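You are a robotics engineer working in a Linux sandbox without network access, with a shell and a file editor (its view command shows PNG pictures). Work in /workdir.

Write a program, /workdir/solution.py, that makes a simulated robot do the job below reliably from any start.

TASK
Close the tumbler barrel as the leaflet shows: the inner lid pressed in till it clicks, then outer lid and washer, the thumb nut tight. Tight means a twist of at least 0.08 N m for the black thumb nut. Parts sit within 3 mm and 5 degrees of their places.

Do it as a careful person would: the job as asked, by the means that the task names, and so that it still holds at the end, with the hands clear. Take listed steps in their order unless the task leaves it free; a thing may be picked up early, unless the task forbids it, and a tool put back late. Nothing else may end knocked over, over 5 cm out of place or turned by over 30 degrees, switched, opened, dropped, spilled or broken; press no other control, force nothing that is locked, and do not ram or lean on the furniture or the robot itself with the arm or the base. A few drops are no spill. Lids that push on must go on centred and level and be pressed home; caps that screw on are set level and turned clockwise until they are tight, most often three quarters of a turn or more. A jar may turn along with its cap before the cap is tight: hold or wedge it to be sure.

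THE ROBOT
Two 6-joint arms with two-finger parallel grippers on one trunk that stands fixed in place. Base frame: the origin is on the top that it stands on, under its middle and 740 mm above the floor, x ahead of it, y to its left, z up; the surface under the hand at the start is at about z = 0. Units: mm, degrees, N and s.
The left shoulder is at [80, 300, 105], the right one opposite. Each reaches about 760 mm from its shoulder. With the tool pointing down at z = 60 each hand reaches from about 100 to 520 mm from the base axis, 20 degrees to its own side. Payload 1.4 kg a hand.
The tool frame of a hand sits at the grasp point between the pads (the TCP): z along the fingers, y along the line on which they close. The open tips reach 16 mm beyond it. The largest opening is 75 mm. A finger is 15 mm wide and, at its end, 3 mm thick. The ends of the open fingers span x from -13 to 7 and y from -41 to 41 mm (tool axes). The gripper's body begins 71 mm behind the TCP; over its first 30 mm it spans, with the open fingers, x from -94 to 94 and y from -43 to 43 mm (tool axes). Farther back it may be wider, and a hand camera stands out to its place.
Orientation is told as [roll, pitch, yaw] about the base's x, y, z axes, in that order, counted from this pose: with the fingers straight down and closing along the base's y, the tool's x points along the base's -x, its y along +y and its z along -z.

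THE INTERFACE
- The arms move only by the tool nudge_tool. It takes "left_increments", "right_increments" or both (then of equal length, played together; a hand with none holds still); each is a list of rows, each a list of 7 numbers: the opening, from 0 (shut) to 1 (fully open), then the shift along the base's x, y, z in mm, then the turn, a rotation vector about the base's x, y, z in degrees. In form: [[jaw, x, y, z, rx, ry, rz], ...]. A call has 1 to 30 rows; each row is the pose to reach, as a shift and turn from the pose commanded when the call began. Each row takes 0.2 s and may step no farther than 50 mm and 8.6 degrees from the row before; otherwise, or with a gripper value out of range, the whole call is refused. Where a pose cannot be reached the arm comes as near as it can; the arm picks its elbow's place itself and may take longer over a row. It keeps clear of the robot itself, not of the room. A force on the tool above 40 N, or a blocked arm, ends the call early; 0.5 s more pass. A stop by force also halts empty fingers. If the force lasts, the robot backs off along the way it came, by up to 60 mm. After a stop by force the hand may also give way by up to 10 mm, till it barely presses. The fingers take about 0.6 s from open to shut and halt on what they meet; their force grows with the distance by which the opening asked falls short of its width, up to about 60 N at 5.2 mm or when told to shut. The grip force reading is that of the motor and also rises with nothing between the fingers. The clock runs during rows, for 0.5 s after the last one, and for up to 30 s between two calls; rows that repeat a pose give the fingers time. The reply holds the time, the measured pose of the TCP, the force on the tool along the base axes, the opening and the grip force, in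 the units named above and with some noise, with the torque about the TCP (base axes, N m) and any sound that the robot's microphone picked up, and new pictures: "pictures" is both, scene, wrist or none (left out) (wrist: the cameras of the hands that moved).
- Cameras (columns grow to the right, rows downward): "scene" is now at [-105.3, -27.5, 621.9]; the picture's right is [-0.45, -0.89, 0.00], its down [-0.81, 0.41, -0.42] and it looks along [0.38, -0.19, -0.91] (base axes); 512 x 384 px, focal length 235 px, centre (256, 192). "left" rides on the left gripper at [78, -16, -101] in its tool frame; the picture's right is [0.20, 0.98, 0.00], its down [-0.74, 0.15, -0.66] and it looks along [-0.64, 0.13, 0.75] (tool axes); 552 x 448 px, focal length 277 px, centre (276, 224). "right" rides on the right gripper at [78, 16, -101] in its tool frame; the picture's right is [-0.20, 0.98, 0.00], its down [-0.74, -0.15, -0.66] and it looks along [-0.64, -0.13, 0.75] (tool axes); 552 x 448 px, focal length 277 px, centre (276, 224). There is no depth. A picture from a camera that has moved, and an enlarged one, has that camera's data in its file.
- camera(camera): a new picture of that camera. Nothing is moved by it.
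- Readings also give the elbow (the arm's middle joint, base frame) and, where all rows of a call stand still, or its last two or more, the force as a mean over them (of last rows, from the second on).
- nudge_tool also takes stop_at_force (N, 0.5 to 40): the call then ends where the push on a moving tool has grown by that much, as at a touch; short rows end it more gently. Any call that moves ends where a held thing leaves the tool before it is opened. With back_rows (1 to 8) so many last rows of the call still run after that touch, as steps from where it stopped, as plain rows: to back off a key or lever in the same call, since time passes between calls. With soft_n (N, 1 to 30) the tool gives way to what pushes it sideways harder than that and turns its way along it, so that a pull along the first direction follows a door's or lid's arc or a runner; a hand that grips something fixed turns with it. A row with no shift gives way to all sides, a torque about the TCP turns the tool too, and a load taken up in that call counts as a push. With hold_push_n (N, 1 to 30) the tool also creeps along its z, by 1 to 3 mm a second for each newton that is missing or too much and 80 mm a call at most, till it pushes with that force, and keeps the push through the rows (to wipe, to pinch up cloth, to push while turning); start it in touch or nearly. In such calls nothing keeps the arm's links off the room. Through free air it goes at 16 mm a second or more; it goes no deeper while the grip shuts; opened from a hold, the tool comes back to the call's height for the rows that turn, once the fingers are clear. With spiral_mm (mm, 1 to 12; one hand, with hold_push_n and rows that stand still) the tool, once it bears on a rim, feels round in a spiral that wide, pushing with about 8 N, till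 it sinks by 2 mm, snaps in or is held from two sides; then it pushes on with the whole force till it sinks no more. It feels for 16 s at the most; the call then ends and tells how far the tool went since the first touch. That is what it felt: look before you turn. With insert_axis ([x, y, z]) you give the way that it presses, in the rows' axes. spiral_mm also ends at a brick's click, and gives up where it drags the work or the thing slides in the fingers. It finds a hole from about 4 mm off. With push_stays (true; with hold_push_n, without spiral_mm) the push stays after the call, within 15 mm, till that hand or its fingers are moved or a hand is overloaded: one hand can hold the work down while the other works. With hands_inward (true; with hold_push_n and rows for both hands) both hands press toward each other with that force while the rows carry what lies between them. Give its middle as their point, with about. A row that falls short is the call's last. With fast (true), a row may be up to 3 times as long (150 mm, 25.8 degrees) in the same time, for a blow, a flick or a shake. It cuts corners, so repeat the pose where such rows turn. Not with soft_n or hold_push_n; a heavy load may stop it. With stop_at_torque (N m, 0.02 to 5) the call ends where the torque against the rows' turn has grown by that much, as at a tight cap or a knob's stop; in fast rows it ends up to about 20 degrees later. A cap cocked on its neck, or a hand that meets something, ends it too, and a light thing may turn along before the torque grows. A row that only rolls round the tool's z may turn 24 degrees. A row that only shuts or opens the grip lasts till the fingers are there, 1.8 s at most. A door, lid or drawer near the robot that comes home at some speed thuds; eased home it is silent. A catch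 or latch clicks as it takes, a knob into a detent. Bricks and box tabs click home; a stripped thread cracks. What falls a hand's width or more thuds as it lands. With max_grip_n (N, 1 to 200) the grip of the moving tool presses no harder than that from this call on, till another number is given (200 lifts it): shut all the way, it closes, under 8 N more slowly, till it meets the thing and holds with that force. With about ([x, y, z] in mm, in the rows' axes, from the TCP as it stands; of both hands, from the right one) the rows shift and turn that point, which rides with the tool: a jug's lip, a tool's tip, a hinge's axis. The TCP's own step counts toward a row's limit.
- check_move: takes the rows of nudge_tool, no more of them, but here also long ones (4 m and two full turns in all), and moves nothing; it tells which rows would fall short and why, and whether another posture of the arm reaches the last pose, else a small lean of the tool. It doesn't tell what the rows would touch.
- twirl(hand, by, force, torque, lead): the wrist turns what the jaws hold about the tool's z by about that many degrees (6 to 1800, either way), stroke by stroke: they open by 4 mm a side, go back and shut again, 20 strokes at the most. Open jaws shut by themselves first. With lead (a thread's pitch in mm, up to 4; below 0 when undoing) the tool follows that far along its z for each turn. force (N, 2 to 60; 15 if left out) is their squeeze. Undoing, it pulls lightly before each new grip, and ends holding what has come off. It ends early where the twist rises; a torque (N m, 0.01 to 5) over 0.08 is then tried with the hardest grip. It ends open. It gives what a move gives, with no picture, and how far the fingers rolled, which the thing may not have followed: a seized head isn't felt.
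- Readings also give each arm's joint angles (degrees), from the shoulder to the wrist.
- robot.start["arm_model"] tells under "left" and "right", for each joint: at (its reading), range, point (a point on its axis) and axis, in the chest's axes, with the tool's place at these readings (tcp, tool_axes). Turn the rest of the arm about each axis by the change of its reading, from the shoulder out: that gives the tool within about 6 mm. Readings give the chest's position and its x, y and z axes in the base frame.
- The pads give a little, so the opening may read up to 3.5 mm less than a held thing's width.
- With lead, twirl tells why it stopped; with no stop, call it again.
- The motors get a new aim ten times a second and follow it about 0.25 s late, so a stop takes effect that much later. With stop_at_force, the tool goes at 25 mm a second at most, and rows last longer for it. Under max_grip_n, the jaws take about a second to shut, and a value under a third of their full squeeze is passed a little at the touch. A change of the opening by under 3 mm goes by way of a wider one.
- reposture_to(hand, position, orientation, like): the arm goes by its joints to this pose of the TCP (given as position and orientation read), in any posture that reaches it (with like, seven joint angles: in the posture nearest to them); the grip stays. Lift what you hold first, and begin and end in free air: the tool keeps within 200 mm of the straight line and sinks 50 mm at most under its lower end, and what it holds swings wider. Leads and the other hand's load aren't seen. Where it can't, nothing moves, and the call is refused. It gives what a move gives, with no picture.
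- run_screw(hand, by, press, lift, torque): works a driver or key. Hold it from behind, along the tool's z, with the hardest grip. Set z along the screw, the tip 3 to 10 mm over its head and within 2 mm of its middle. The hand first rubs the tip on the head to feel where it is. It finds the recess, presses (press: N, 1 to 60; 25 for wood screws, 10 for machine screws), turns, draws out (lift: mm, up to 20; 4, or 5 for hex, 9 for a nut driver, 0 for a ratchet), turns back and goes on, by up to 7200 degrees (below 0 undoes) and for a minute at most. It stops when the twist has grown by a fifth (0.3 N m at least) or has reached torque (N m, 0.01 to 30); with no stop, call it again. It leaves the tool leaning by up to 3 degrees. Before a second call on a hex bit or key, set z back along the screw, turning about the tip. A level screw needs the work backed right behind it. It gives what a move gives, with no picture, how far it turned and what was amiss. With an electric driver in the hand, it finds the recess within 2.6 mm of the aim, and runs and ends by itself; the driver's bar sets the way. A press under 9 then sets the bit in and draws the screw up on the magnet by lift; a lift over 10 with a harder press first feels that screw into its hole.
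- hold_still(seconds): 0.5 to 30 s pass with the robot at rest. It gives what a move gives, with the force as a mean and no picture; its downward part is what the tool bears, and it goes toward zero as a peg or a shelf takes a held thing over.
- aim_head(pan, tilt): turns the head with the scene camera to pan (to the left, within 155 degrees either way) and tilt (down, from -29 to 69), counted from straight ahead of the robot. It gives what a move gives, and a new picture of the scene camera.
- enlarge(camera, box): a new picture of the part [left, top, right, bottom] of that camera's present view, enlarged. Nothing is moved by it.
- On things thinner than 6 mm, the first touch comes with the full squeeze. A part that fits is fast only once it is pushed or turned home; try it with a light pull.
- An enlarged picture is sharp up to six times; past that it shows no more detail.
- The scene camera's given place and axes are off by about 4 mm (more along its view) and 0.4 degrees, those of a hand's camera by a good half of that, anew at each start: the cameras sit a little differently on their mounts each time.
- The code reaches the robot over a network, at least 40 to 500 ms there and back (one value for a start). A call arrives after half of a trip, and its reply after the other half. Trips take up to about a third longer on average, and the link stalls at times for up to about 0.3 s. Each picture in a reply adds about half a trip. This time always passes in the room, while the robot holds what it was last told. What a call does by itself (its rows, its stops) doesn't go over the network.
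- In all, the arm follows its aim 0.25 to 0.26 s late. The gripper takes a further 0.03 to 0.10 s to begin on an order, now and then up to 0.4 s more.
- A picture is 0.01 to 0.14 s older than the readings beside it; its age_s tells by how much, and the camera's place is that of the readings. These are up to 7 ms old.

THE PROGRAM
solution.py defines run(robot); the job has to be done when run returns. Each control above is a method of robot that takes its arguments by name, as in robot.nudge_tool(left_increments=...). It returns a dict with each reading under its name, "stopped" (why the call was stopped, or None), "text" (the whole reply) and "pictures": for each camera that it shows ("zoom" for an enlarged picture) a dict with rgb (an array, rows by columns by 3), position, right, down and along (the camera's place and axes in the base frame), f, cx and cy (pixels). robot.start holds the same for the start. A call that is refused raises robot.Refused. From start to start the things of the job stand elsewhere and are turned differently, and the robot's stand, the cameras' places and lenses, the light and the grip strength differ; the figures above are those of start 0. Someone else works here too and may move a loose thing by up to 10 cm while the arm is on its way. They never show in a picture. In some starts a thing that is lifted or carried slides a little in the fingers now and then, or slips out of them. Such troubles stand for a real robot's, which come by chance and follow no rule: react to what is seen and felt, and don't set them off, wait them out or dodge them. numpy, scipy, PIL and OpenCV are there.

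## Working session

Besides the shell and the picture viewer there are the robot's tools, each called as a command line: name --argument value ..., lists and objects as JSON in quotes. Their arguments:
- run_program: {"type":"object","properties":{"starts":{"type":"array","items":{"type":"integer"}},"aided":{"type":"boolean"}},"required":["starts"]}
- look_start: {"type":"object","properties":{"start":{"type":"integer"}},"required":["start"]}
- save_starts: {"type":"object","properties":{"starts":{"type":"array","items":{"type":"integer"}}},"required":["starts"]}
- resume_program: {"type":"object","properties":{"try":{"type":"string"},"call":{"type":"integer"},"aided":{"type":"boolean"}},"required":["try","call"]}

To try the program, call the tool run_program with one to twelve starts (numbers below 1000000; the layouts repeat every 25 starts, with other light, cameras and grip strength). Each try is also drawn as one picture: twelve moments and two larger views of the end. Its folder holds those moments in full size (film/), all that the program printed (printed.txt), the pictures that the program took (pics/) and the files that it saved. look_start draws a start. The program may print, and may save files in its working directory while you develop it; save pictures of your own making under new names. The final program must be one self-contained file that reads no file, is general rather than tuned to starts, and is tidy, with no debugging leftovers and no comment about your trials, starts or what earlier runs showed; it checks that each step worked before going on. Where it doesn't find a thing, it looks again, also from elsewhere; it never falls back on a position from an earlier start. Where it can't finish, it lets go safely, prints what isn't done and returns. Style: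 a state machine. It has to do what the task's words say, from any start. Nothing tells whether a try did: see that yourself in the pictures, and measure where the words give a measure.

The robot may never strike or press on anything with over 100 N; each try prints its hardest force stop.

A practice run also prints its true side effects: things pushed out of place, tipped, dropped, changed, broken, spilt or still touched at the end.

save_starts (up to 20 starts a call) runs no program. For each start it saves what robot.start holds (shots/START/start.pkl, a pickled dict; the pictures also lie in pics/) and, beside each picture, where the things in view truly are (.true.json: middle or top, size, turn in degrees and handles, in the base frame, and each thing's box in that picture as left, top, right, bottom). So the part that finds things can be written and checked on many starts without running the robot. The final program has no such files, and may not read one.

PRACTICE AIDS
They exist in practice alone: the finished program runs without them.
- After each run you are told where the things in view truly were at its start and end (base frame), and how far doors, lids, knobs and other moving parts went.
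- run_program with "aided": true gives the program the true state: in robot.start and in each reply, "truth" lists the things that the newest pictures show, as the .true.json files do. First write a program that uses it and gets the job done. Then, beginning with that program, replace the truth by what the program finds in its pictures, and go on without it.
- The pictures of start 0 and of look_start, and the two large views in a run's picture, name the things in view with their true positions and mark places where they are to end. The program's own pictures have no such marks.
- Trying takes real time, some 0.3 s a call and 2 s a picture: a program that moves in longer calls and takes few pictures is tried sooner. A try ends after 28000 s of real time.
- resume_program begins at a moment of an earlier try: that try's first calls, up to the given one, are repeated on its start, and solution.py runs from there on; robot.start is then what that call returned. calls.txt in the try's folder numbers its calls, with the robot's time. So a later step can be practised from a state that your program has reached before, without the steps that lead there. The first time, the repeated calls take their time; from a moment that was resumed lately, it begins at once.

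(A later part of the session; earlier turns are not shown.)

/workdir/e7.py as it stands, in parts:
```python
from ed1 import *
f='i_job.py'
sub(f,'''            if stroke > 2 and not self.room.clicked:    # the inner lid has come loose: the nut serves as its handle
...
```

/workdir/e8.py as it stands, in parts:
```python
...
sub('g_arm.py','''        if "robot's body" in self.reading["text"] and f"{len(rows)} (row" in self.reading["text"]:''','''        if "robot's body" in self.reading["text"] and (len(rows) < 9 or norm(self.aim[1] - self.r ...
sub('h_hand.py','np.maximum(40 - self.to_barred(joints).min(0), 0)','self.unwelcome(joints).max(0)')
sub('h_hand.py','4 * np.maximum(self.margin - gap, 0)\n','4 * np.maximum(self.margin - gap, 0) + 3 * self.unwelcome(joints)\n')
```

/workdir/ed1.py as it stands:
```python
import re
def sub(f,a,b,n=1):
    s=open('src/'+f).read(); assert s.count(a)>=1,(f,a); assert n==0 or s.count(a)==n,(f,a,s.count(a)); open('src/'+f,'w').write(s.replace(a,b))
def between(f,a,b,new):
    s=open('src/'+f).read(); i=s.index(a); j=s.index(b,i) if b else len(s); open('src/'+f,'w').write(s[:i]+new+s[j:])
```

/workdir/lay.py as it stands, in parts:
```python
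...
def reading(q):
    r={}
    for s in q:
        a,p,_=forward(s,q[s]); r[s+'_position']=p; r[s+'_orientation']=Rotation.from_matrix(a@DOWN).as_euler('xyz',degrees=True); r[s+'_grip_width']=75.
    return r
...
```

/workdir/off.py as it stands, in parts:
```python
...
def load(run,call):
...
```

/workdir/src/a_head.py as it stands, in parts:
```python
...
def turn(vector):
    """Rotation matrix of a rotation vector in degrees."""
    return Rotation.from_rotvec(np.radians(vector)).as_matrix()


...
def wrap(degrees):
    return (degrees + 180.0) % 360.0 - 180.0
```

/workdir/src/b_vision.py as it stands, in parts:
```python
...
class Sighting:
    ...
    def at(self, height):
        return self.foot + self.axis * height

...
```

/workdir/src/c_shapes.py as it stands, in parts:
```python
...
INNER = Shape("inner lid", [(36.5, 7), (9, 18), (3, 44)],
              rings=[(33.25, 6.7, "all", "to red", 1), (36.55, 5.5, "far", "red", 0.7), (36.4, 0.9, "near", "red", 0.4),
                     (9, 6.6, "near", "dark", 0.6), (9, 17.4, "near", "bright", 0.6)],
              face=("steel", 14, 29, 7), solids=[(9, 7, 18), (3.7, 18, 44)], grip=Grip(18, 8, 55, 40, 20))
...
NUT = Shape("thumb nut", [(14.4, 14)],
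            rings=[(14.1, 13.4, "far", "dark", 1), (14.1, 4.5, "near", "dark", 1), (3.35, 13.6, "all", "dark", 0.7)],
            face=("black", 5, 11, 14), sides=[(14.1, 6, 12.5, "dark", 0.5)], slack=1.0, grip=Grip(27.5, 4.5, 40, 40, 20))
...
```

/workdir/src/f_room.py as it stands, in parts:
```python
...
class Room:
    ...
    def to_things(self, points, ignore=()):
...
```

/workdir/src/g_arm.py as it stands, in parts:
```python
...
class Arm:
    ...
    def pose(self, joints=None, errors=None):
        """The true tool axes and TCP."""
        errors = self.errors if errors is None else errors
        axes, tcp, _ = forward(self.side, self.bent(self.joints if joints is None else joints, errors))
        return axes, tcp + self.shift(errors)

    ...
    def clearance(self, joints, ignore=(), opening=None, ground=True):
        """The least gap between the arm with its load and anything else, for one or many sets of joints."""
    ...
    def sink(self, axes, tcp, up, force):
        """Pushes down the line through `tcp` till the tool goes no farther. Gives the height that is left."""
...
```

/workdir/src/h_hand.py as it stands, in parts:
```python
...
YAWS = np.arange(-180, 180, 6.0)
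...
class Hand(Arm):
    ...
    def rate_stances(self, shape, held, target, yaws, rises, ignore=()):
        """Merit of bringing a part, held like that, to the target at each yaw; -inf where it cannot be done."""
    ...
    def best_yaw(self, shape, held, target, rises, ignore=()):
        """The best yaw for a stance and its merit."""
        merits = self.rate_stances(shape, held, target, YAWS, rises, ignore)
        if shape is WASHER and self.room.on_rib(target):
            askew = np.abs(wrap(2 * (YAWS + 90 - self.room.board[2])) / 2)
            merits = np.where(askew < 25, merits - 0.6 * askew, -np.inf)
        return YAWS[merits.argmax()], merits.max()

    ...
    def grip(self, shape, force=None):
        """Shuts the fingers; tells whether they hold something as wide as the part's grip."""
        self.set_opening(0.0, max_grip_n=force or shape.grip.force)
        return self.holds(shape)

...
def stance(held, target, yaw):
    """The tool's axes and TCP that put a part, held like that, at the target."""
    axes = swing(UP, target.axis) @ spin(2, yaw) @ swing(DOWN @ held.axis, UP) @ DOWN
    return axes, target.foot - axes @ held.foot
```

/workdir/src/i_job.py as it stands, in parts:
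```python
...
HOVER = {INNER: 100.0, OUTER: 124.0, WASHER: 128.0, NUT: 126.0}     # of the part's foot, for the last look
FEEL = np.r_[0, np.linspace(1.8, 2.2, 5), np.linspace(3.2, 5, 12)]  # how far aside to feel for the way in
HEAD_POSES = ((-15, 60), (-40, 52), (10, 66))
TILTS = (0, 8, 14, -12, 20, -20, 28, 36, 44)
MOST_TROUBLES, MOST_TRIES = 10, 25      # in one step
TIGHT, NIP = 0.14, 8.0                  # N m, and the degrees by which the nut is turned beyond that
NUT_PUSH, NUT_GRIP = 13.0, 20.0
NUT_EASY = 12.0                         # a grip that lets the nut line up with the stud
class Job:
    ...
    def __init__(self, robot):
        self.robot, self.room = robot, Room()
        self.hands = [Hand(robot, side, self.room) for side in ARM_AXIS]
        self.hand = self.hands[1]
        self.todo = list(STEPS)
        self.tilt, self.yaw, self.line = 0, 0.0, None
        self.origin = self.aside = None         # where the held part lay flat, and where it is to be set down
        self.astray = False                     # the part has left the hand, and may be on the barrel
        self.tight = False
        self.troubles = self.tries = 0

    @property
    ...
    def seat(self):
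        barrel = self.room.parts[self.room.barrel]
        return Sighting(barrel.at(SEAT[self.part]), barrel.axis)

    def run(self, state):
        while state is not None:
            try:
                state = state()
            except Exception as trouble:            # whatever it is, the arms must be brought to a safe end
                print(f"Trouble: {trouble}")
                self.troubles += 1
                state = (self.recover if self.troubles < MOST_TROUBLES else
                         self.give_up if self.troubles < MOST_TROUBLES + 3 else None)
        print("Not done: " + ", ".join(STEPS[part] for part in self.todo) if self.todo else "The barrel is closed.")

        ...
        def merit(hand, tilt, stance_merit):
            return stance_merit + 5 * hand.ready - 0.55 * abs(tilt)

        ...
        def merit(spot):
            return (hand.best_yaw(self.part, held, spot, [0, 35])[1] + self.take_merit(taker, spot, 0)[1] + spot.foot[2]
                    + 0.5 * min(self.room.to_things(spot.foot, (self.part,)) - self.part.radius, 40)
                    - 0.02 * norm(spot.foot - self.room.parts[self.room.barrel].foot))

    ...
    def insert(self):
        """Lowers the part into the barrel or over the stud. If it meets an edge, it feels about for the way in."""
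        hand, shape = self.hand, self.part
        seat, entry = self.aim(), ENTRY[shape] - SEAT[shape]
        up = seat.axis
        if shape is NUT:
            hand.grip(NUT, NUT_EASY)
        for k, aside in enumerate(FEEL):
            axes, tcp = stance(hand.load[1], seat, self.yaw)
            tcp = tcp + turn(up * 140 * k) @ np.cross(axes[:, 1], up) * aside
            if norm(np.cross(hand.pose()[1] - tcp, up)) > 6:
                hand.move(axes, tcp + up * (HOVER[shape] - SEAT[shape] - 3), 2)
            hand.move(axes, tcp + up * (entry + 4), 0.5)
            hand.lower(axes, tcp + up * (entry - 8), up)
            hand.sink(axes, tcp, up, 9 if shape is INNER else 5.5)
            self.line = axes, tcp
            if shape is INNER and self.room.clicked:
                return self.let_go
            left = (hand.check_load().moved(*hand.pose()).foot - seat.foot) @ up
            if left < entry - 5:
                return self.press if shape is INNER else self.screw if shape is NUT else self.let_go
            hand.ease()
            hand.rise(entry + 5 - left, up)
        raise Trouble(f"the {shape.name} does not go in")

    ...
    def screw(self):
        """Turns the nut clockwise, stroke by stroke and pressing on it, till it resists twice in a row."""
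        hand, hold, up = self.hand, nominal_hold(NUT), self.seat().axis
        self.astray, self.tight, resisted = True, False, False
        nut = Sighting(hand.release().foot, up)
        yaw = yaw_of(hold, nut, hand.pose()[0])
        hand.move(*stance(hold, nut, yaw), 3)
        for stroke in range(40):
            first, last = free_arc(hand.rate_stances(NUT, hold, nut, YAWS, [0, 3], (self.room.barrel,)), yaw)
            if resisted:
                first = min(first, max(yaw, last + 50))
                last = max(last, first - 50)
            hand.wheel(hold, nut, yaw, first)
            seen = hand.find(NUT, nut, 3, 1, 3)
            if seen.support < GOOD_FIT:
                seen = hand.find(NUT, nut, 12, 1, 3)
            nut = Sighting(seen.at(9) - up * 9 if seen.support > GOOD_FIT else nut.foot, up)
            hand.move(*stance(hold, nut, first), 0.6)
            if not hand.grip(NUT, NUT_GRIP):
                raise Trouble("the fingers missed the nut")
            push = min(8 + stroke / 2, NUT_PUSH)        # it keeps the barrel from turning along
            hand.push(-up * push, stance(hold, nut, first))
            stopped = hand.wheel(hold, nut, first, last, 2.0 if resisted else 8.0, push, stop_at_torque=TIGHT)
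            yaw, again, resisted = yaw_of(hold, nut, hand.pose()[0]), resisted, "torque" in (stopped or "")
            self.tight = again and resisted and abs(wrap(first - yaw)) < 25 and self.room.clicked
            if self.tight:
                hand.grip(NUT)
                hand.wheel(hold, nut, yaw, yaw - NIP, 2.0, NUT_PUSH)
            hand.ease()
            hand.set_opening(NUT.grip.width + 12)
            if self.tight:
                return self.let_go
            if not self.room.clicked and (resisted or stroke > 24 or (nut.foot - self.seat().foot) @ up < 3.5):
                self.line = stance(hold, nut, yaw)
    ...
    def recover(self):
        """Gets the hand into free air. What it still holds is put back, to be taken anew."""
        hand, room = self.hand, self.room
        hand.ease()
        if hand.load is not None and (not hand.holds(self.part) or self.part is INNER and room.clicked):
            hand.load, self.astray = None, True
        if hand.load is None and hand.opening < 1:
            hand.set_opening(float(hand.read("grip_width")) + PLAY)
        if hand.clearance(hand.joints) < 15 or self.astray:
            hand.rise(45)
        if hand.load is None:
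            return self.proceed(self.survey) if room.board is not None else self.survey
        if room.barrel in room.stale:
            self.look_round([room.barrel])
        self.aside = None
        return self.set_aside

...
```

```bash
cd /workdir && cp -r src src_old5 && cat > e9.py <<'E'
from ed1 import *
f='i_job.py'
sub(f,'''FEEL = np.r_[0, np.linspace(1.8, 2.2, 5), np.linspace(3.2, 5, 12)]  # how far aside to feel for the way in
''','''# How far aside to feel for the way in; None stands for a firmer try where the part has sunk deepest so far.
FEEL = [0, *np.linspace(1.8, 2.2, 5), None, *np.linspace(3.2, 5, 12), None]
''')
sub(f,'''MOST_TROUBLES, MOST_TRIES = 10, 25      # in one step
''','''MOST_TROUBLES, MOST_TRIES = 10, 25      # in one step
MOST_SECONDS, MOST_TURNS = 1900.0, 11   # for the whole job, and of the nut
''')
sub(f,'''        self.tight = False
        self.troubles = self.tries = 0
''','''        self.tight, self.turns = False, 0.0     # of the nut
        self.troubles = self.tries = 0
''')
sub(f,'''                state = (self.recover if self.troubles < MOST_TROUBLES else
                         self.give_up if self.troubles < MOST_TROUBLES + 3 else None)
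''','''                if self.hand.reading["t"] > MOST_SECONDS or self.turns > MOST_TURNS:
                    self.troubles = max(self.troubles, MOST_TROUBLES)
                state = (self.recover if self.troubles < MOST_TROUBLES else
                         self.give_up if self.troubles < MOST_TROUBLES + 3 else None)
''')
sub(f,'''        up = seat.axis
        if shape is NUT:
            hand.grip(NUT, NUT_EASY)
        for k, aside in enumerate(FEEL):
            axes, tcp = stance(hand.load[1], seat, self.yaw)
            tcp = tcp + turn(up * 140 * k) @ np.cross(axes[:, 1], up) * aside
''','''        up, felt = seat.axis, {}
        if shape is NUT:
            hand.grip(NUT, NUT_EASY)
        for k, aside in enumerate(FEEL):
            axes, tcp = stance(hand.load[1], seat, self.yaw)
            if aside is None:
                shift = np.mean([felt[height] for height in sorted(felt)[:3]], 0)
            else:
                shift = turn(up * 140 * len(felt)) @ np.cross(axes[:, 1], up) * aside
            tcp = tcp + shift
''')
sub(f,'''        for k, aside in enumerate(FEEL):
''','''        for aside in FEEL:
''')
sub(f,'''            hand.sink(axes, tcp, up, 9 if shape is INNER else 5.5)
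''','''            height = hand.sink(axes, tcp, up, 5.5 if shape is not INNER else 15 if aside is None else 10)
            if aside is not None:
                felt[height] = shift
''')
sub(f,'''        for stroke in range(40):
''','''        for stroke in range(40):
            if self.turns > MOST_TURNS:
                break
''')
sub(f,'''            self.tight = again and resisted and abs(wrap(first - yaw)) < 25 and self.room.clicked
''','''            self.turns += (first - yaw + 30) % 360 / 360 - 30 / 360
            self.tight = again and resisted and abs(wrap(first - yaw)) < 25 and self.room.clicked
''')
sub(f,'''        if hand.clearance(hand.joints) < 15 or self.astray:
''','''        if hand.clearance(hand.joints) < 15 or hand.pose()[1][2] < 70 or self.astray:
''')
sub('h_hand.py','''        """The best yaw for a stance and its merit."""
        merits = self.rate_stances(shape, held, target, YAWS, rises, ignore)
''','''        """The best yaw for a stance, with the part in the camera's sight if that can be, and its merit."""
        axes, tcp = stance(held, target, YAWS)
        top = target.at(shape.shoulder)
        line = top + (tcp + axes @ self.eye - top)[:, None] * np.linspace(0.3, 0.9, 5)[:, None]
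        hidden = np.clip(0.6 * shape.radius - self.room.to_things(line, (shape, *ignore)).min(1), 0, 25)
        merits = self.rate_stances(shape, held, target, YAWS, rises, ignore) - hidden
''')
E
python3 e9.py && python3 lay.py > /tmp/lay_after2.txt; diff <(sed 's/ [0-9.]*$//' /tmp/lay_after.txt) <(sed 's/ [0-9.]*$//' /tmp/lay_after2.txt); sed -n 120,320p src/b_vision.py; cat src/e_scene.py
```

```text
            kinds.extend([kind] * len(p)), weights.extend([weight] * len(p)), edges.extend([edge] * len(p))

        for edge, (r, z, arc, kind, weight) in enumerate(self.rings):
            count = max(int(density * (28 + 110 * r / self.radius)), 8)
            a = (np.arange(count) + 0.5) * 2 * np.pi / count
            facing = np.cos(a) - r / distance
            a = bearing + a[{"all": a >= 0, "near": facing > 0.06, "far": facing < -0.03}[arc]]
            radial = np.stack([np.cos(a), np.sin(a), 0 * a], 1)
            add(radial * r + UP * z, np.cross(UP, radial), radial, kind, weight, edge)
        for edge, (r, z0, z1, kind, weight) in enumerate(self.sides, len(self.rings)):
            if distance > 1.15 * r:
                z = np.linspace(z0, z1, max(int(density * 14), 3))
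                for a in bearing + np.arccos(r / distance) * np.array([1, -1]):
                    radial = np.tile([np.cos(a), np.sin(a), 0.0], (len(z), 1))
                    add(radial * r + np.outer(z, UP), np.tile(UP, (len(z), 1)), radial, kind, weight, edge)
        points = np.concatenate(points)
        seen = np.ones(len(points), bool)
        ray = eye - points
        for r, z0, z1 in self.solids:
            rise = np.where(np.abs(ray[:, 2]) < 1e-6, 1e-6, ray[:, 2])
            enter, leave = np.sort([(z0 + 0.3 - points[:, 2]) / rise, (z1 - 0.3 - points[:, 2]) / rise], 0)
            nearest = -(points[:, :2] * ray[:, :2]).sum(1) / np.maximum((ray[:, :2] ** 2).sum(1), 1e-9)
            t = np.clip(nearest, np.maximum(enter, 0), np.maximum(leave, 0))
            seen &= (leave <= 0) | (np.linalg.norm(points[:, :2] + ray[:, :2] * t[:, None], axis=1) > r - 0.3)
        return (points[seen], np.concatenate(tangents)[seen], np.concatenate(outward)[seen],
                np.array(kinds)[seen], np.array(weights)[seen], np.array(edges)[seen])


class Sighting:
    """Where a round part is: the middle of its foot, its axis, and how well the picture bears that out."""

    def __init__(self, foot, axis=UP, support=0.0, seen=1.0):
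        self.foot, self.axis = np.array(foot, float), unit(axis)
        self.support, self.seen = support, seen

    def at(self, height):
        return self.foot + self.axis * height

    def moved(self, axes, origin):
        return Sighting(axes @ self.foot + origin, axes @ self.axis, self.support, self.seen)

    def within(self, axes, origin):
        return self.moved(axes.T, -axes.T @ origin)


def edge_points(view, shape, pose, density=1.0):
    """The part's edges in the picture: points, pixels, outward normals, kinds, weights, edge numbers."""
    basis = np.array([*across(pose.axis), pose.axis])
    local, tangent, outward, kinds, weights, edges = shape.outline(basis @ (view.pos - pose.foot), density)
    points = pose.foot + local @ basis
    pixels = view.project(points)
    along = view.project(points + 0.1 * tangent @ basis) - pixels
    normals = along[:, ::-1] * [1, -1] / np.maximum(np.linalg.norm(along, axis=1, keepdims=True), 1e-9)
    normals *= np.sign((normals * (view.project(points + 0.1 * outward @ basis) - pixels)).sum(1))[:, None]
    return points, pixels, normals, kinds, weights, edges


def find_edges(view, pixels, normals, kinds, reach):
    """Along each normal the best edge within `reach` pixels: its offset and its strength."""
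    sigma = max(0.8, reach / 9.0)
    pace = max(0.5, reach / 16.0)
    gap = max(int(round(1.1 * sigma / pace)), 1)
    count = int(np.ceil(reach / pace)) + gap + 1
    offsets = np.arange(-count, count + 1) * pace
    line = pixels[:, None] + offsets[None, :, None] * normals[:, None]
    side = normals[:, None, ::-1] * [1.5, -1.5]
    colours = sum(view.sample(line + k * side, sigma) for k in (-1, 0, 1)) / 3
    strength = np.zeros((len(pixels), len(offsets) - 2 * gap))
    for kind in set(kinds):
        rows = kinds == kind
        strength[rows] = step_strength(kind, colours[rows, :-2 * gap], colours[rows, 2 * gap:])
    offsets = offsets[gap + 1:-gap - 1]
    left, middle, right = strength[:, :-2], strength[:, 1:-1], strength[:, 2:]
    merit = np.where((middle >= left) & (middle >= right) & (middle > 0), middle, 0.0)
    liking = merit * np.exp(-(offsets / reach) ** 2)
    for kind, order in (("rim", 1), ("hole", -1)):
        rows = kinds == kind
        passed = np.maximum.accumulate(merit[rows, ::order], 1)
        liking[rows, 1 if order > 0 else -2::order] *= np.exp(-(passed[:, :-1] / 0.06) ** 2) + 0.02
    best = liking.argmax(1)
    rows = np.arange(len(pixels))
    a, b, c = left[rows, best], middle[rows, best], right[rows, best]
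    shift = np.clip(0.5 * (a - c) / np.minimum(a - 2 * b + c, -1e-9), -0.5, 0.5)
    return offsets[best] + shift * pace, merit[rows, best]


def fit_shape(view, shape, pose, reach=4.0, tilt_doubt=10.0, height_doubt=30.0):
    """Draws the part's edges onto those of the picture, from `reach` mm off down to a pixel."""
    start, px = pose, view.scale(pose.foot)
    fine = max(2.0, shape.slack * px)
    steps = list(np.geomspace(max(reach * px, fine), fine, 7)) + [fine, fine]
    support = seen = 0.0
    for span in steps:
        points, pixels, normals, kinds, weights, _ = edge_points(view, shape, pose)
        shown = view.shows(pixels, 3)
        if shown.sum() < 15:
            return Sighting(pose.foot, pose.axis, 0.0, 0.0)
        seen = weights[shown].sum() / weights.sum()
        points, pixels, normals, kinds, weights = (x[shown] for x in (points, pixels, normals, kinds, weights))
        offset, strength = find_edges(view, pixels, normals, kinds, span)
        u, v = across(pose.axis)
        pivot = points.mean(0)
        moves = [np.tile(e, (len(points), 1)) for e in np.eye(3)]
        moves += [np.cross(np.radians(e), points - pivot) for e in (u, v)]
        jacobian = np.stack([((view.project(points + 0.01 * m) - pixels) * normals).sum(1) * 100 for m in moves], 1)
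        lean = np.degrees(np.cross(pose.axis, start.axis))
        prior = np.zeros((3, 5))
        prior[0, :3], prior[1, 3], prior[2, 4] = start.axis / height_doubt, 1 / tilt_doubt, 1 / tilt_doubt
        wanted = np.array([(start.foot - pose.foot) @ start.axis / height_doubt,
                           lean @ u / tilt_doubt, lean @ v / tilt_doubt])
        trust = weights * np.clip(strength / 0.12, 0, 1) / (0.5 * span) ** 2
        change = np.zeros(5)
        for width in (0.7, 0.4, 0.25, 0.2):
            w = trust / (1 + ((offset - jacobian @ change) / (width * span)) ** 2) ** 2
            change = np.linalg.solve((jacobian.T * w) @ jacobian + prior.T @ prior + 1e-4 * np.eye(5),
                                     (jacobian.T * w) @ offset + prior.T @ wanted)
        rotation = turn(change[3] * u + change[4] * v)
        pose = Sighting(pivot + rotation @ (pose.foot - pivot) + change[:3], rotation @ pose.axis)
        close = np.exp(-((offset - jacobian @ change) / (0.45 * fine)) ** 2)
        support = float((weights * close * np.clip(strength / 0.06, 0, 1)).sum() / weights.sum())
    return Sighting(pose.foot, pose.axis, support, seen)


def likely_places(view, shape, pose, spread, pace, count=3, rises=(0.0,)):
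    """Slides the part's outline over its own level, `spread` mm each way; gives the best places."""
    points, pixels, normals, kinds, weights, _ = edge_points(view, shape, pose, 0.45)
    sigma = max(0.8, 0.5 * pace * view.scale(pose.foot))
    u, v = across(pose.axis)
    grid = np.arange(-spread, spread + 0.01, pace)
    sight = unit(view.pos - pose.foot)
    shifts = (grid[:, None, None] * u + grid[None, :, None] * v).reshape(-1, 3)
    shifts = np.concatenate([shifts + sight * rise for rise in rises])
    pixels = view.project(points[None] + shifts[:, None])
    inside, outside, before, after = (view.sample(pixels + 1.2 * sigma * way, sigma) for way in
                                      (-normals, normals, normals[:, ::-1] * [1, -1], normals[:, ::-1] * [-1, 1]))
    strength = -step_strength("any", before, after)
    for kind in set(kinds):
        rows = kinds == kind
        strength[:, rows] += step_strength(kind, inside[:, rows], outside[:, rows])
    shown = view.shows(pixels) * weights
    score = (np.tanh(np.maximum(strength, -0.03) / 0.12) * shown).sum(1) / (0.7 * shown.sum(1) + 0.3 * weights.sum())
    places = []
    for _ in range(count):
        best = score.argmax()
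        places.append(Sighting(pose.foot + shifts[best], pose.axis, float(score[best])))
        apart = np.cross(shifts - shifts[best], sight)
        score[np.linalg.norm(apart, axis=1) < 2.5 * pace] = -9
    return places


def circle(pose, radius, height, count=24):
    u, v = across(pose.axis)
    a = np.arange(count)[:, None] * 2 * np.pi / count
    return pose.at(height) + radius * (np.cos(a) * u + np.sin(a) * v)


def right_colour(view, shape, pose):
    """Whether the part's face has the colour that it should have."""
    if shape.face is None:
        return True
    colour, inner, outer, height = shape.face
    pixels = view.project(np.concatenate([circle(pose, r, height) for r in np.linspace(inner, outer, 3)]))
    pixels = pixels[view.shows(pixels)]
    if len(pixels) < 6:
        return True
    red, green, blue = face = np.median(view.sample(pixels), 0)
    around = np.percentile(view.sample(view.project(circle(pose, shape.radius + 6, 0))).mean(-1), 70)
    tint = (face.max() - face.min()) / (face.mean() + 25)
    if colour == "black":
        return face.mean() < 0.75 * around and tint < 0.25
    if colour == "steel":
        return tint < 0.4
    return (red + green) / 2 - blue > 0.12 * face.mean() or face.mean() > max(around, 200)


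def locate(view, shape, guess, spread, tilt_doubt=10.0, height_doubt=30.0, rises=(0.0,), any_colour=False):
    """The part within `spread` mm of the guess. A part that may lean is also tried at steep angles."""
    pace = min(max(spread / 14, 0.8), 0.12 * shape.radius + 1)
    found = []
    for look in shape.looks:
        for place in (likely_places(view, look, guess, spread, pace, 3, rises) if spread > 1 else []) + [guess]:
            for _ in range(1 + (spread > 1)):
                place = fit_shape(view, look, place, max(1.5 * pace, 0.1 * shape.radius), tilt_doubt, height_doubt)
                if place.support > 0.75 and (any_colour or right_colour(view, shape, place)):
                    return place
                found.append(place)
    middle = max(found, key=lambda pose: pose.support).at(shape.shoulder / 2)
    if tilt_doubt > 15:
        for lean in (0.3, 0.8):
            for axis in circle(Sighting([0, 0, 0], guess.axis), lean, 1, 6):
                start = Sighting(middle - unit(axis) * shape.shoulder / 2, axis)
                start = likely_places(view, shape, start, 0.4 * shape.radius, pace, 1)[0]
                found.append(fit_shape(view, shape, start, 1.5 * pace + 1, tilt_doubt, height_doubt))
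    found = [pose for pose in found if any_colour or right_colour(view, shape, pose)]
    return max(found, key=lambda pose: pose.support * min(2 * pose.seen, 1), default=Sighting(guess.foot, guess.axis))

# ---------------------------------------------------------------- finding things with the head camera

# Brightness of the leaflet's printed face in cells of 15 mm, from the top left.
LEAFLET_PRINT = np.array([[float(cell) for cell in row] for row in """
    9887668878777766799999999999 9887777788877777789999999999 8899973689987768998766999868
    8999975899987779998777999878 8853369999889998767899999999 8610017997568997545799987999
    8500006984337997555899987999 8500016983336996444798877888 8511227984346987334787776778
    8610127984447987334887766777 7875578898678888756877766677 6688852799976888887767667788
    7888876898741478889986568888 8886799997553557889854445788 8887789897344447888644344588
    8876678886011117888543034588 8854568886111127888543234588 7843358886111127888644444688
    7853358888310148888864446888 6766677777766677777877677777""".split()], np.float32)
WORK_AREA = np.array([[-90.0, -590.0], [710.0, 410.0]])
BOARD_HALF, BOARD_TOP = np.array([115.0, 100.0]), 9.0
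RIB_PLACE, RIB_TOP = np.array([50.0, 55.0]), 17.0      # the washer lies ready on a rib across the board


def grid(*ranges):
    return np.stack(np.meshgrid(*ranges, indexing="ij"), -1).reshape(-1, len(ranges))


def laid_out(points, places):
    """Points of a thing's own frame in the base frame, for each of its places (x, y, yaw)."""
    return np.einsum("nij,kj->nki", spin(2, places[:, 2]), points) + (places * [1, 1, 0])[:, None]


def best_place(score, places, pace):
    """The place (x, y, yaw) that scores best among those given, refined by ever smaller steps."""
    scores = np.concatenate([score(chunk, True) for chunk in np.array_split(places, len(places) // 3000 + 1)])
    found = []
    for place in places[np.argsort(-scores)[:6]]:
        for size in (1, 0.6, 0.35, 0.2, 0.1, 0.05):
            near = place + grid(*[np.linspace(-1, 1, 5)] * 3) * pace * size
            fine = score(near, False)
            place = near[fine.argmax()]
        found.append((float(fine.max()), tuple(place)))
    merit, place = max(found)
    return np.array(place), merit


def find_leaflet(view):
    """The leaflet's place (x, y, yaw), or None."""
    def score(places, coarse):
        cell = 30.0 if coarse else 15.0
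        wanted = cv2.resize(LEAFLET_PRINT, None, fx=15 / cell, fy=15 / cell, interpolation=cv2.INTER_AREA).ravel()
        up, sideways = grid(np.arange(300 - cell / 2, 0, -cell), np.arange(-210 + cell / 2, 210, cell)).T
        pixels = view.project(laid_out(np.stack([sideways, 0.5 * up - 96.5, 0.866 * up], 1), places))
        shown = view.shows(pixels)
        count = np.maximum(shown.sum(1, keepdims=True), 1)
        a, b = view.sample(pixels, view.f * cell / 1900).mean(-1) * shown, wanted * shown
        a, b = ((x - x.sum(1, keepdims=True) / count) * shown for x in (a, b))
        return (a * b).sum(1) / np.sqrt((a * a).sum(1) * (b * b).sum(1) + 1e3) * np.sqrt(shown.mean(1))

    places = grid(np.arange(100, 700, 25.0), np.arange(-500, 500, 25.0), np.arange(-180, 180, 10.0))
    facing = (spin(2, places[:, 2])[:, :2, 1] * (places[:, :2] - view.pos[:2])).sum(1) > -100
    place, merit = best_place(score, places[facing], np.array([20.0, 20.0, 8.0]))
    return place if merit > 0.6 else None


def stitch(whole, tiles):
    """One sharp picture out of enlarged tiles, with the whole picture filling in around them."""
    gain = tiles[0]["f"] / whole["f"]
    rgb = cv2.resize(np.asarray(whole["rgb"], np.float32), None, fx=gain, fy=gain, interpolation=cv2.INTER_LINEAR)
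    for tile in tiles:
        sharp = np.asarray(tile["rgb"], np.float32)
        left, top = (max(int(round(whole[c] * gain - tile[c])), 0) for c in ("cx", "cy"))
        region = rgb[top:top + sharp.shape[0], left:left + sharp.shape[1]]
        sharp = sharp[:region.shape[0], :region.shape[1]]
        region[:] = sharp * np.median((region + 1) / (cv2.GaussianBlur(sharp, (0, 0), gain / 2) + 1), (0, 1))
    return View(dict(whole, rgb=rgb, f=tiles[0]["f"], cx=whole["cx"] * gain, cy=whole["cy"] * gain))


def find_board(view):
    """The wooden board's place (x, y, yaw), or None."""
    along = np.linspace(-0.85, 0.85, 7)
    outward = np.repeat([[1, 0], [-1, 0], [0, 1], [0, -1]], len(along), 0)
    edge = (outward + np.abs(outward[:, ::-1]) * np.tile(along, 4)[:, None]) * BOARD_HALF

    def warmth(places, offset):
        points = np.column_stack([edge + outward * offset, np.full(len(edge), BOARD_TOP - 2)])
        pixels = view.project(laid_out(points, places))
        colour = view.sample(pixels, max(0.4 * abs(offset), 1.0))
        return np.where(view.shows(pixels), (colour[..., 0] - colour[..., 2]) / (colour.mean(-1) + 25), np.nan)

    def score(places, coarse):
        steps = [warmth(places, -offset) - warmth(places, offset) for offset in ((16,) if coarse else (2.5, 6, 12))]
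        return np.nan_to_num(np.clip(np.array(steps) / 0.3, -1, 1), nan=0.2).mean((0, 2))

    places = grid(*(np.arange(low + 60, high - 60, 16.0) for low, high in WORK_AREA.T), np.arange(0, 180, 10.0))
    place, merit = best_place(score, places, np.array([12.0, 12.0, 6.0]))
    return place if merit > 0.4 else None


def lean_doubt(shape):
    """How far a part may lean as it lies on the table."""
    return 0.3 if shape.grip is None else 10.0 if shape is WASHER else 20.0


def candidates(view, shape, hints=()):
    """Sightings of what may be the part, at the hinted places or anywhere in the work area, the likeliest first."""
    places = []
    for x, y in grid(*(np.arange(low + 40, high, 80.0) for low, high in WORK_AREA.T)):
        pixels = view.project(grid(*[np.arange(-44, 45, 4.0)] * 2, [0]) + [x, y, 4])
        colours = view.sample(pixels[view.shows(pixels)], 1.5)
        if len(colours) > 20 and np.ptp(colours, axis=0).max() > 0.3 * np.median(colours):
            for look in shape.looks:
                places += likely_places(view, look, Sighting([x, y, 4]), 40, 0.08 * shape.radius + 1.4, 3)
    found = [locate(view, shape, Sighting(hint), 18, 10, 8) for hint in hints]
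    found = [pose for pose in found if pose.support > 0.5]
    for place in sorted(places, key=lambda p: -p.support)[:12]:
        if all(norm((place.foot - other.foot)[:2]) > 0.7 * shape.radius for other in found):
            found.append(locate(view, shape, place, 0, min(lean_doubt(shape), 10 if found else 90), 8))
    return sorted(found, key=lambda pose: -pose.support * min(1.5 * pose.seen, 1))
```

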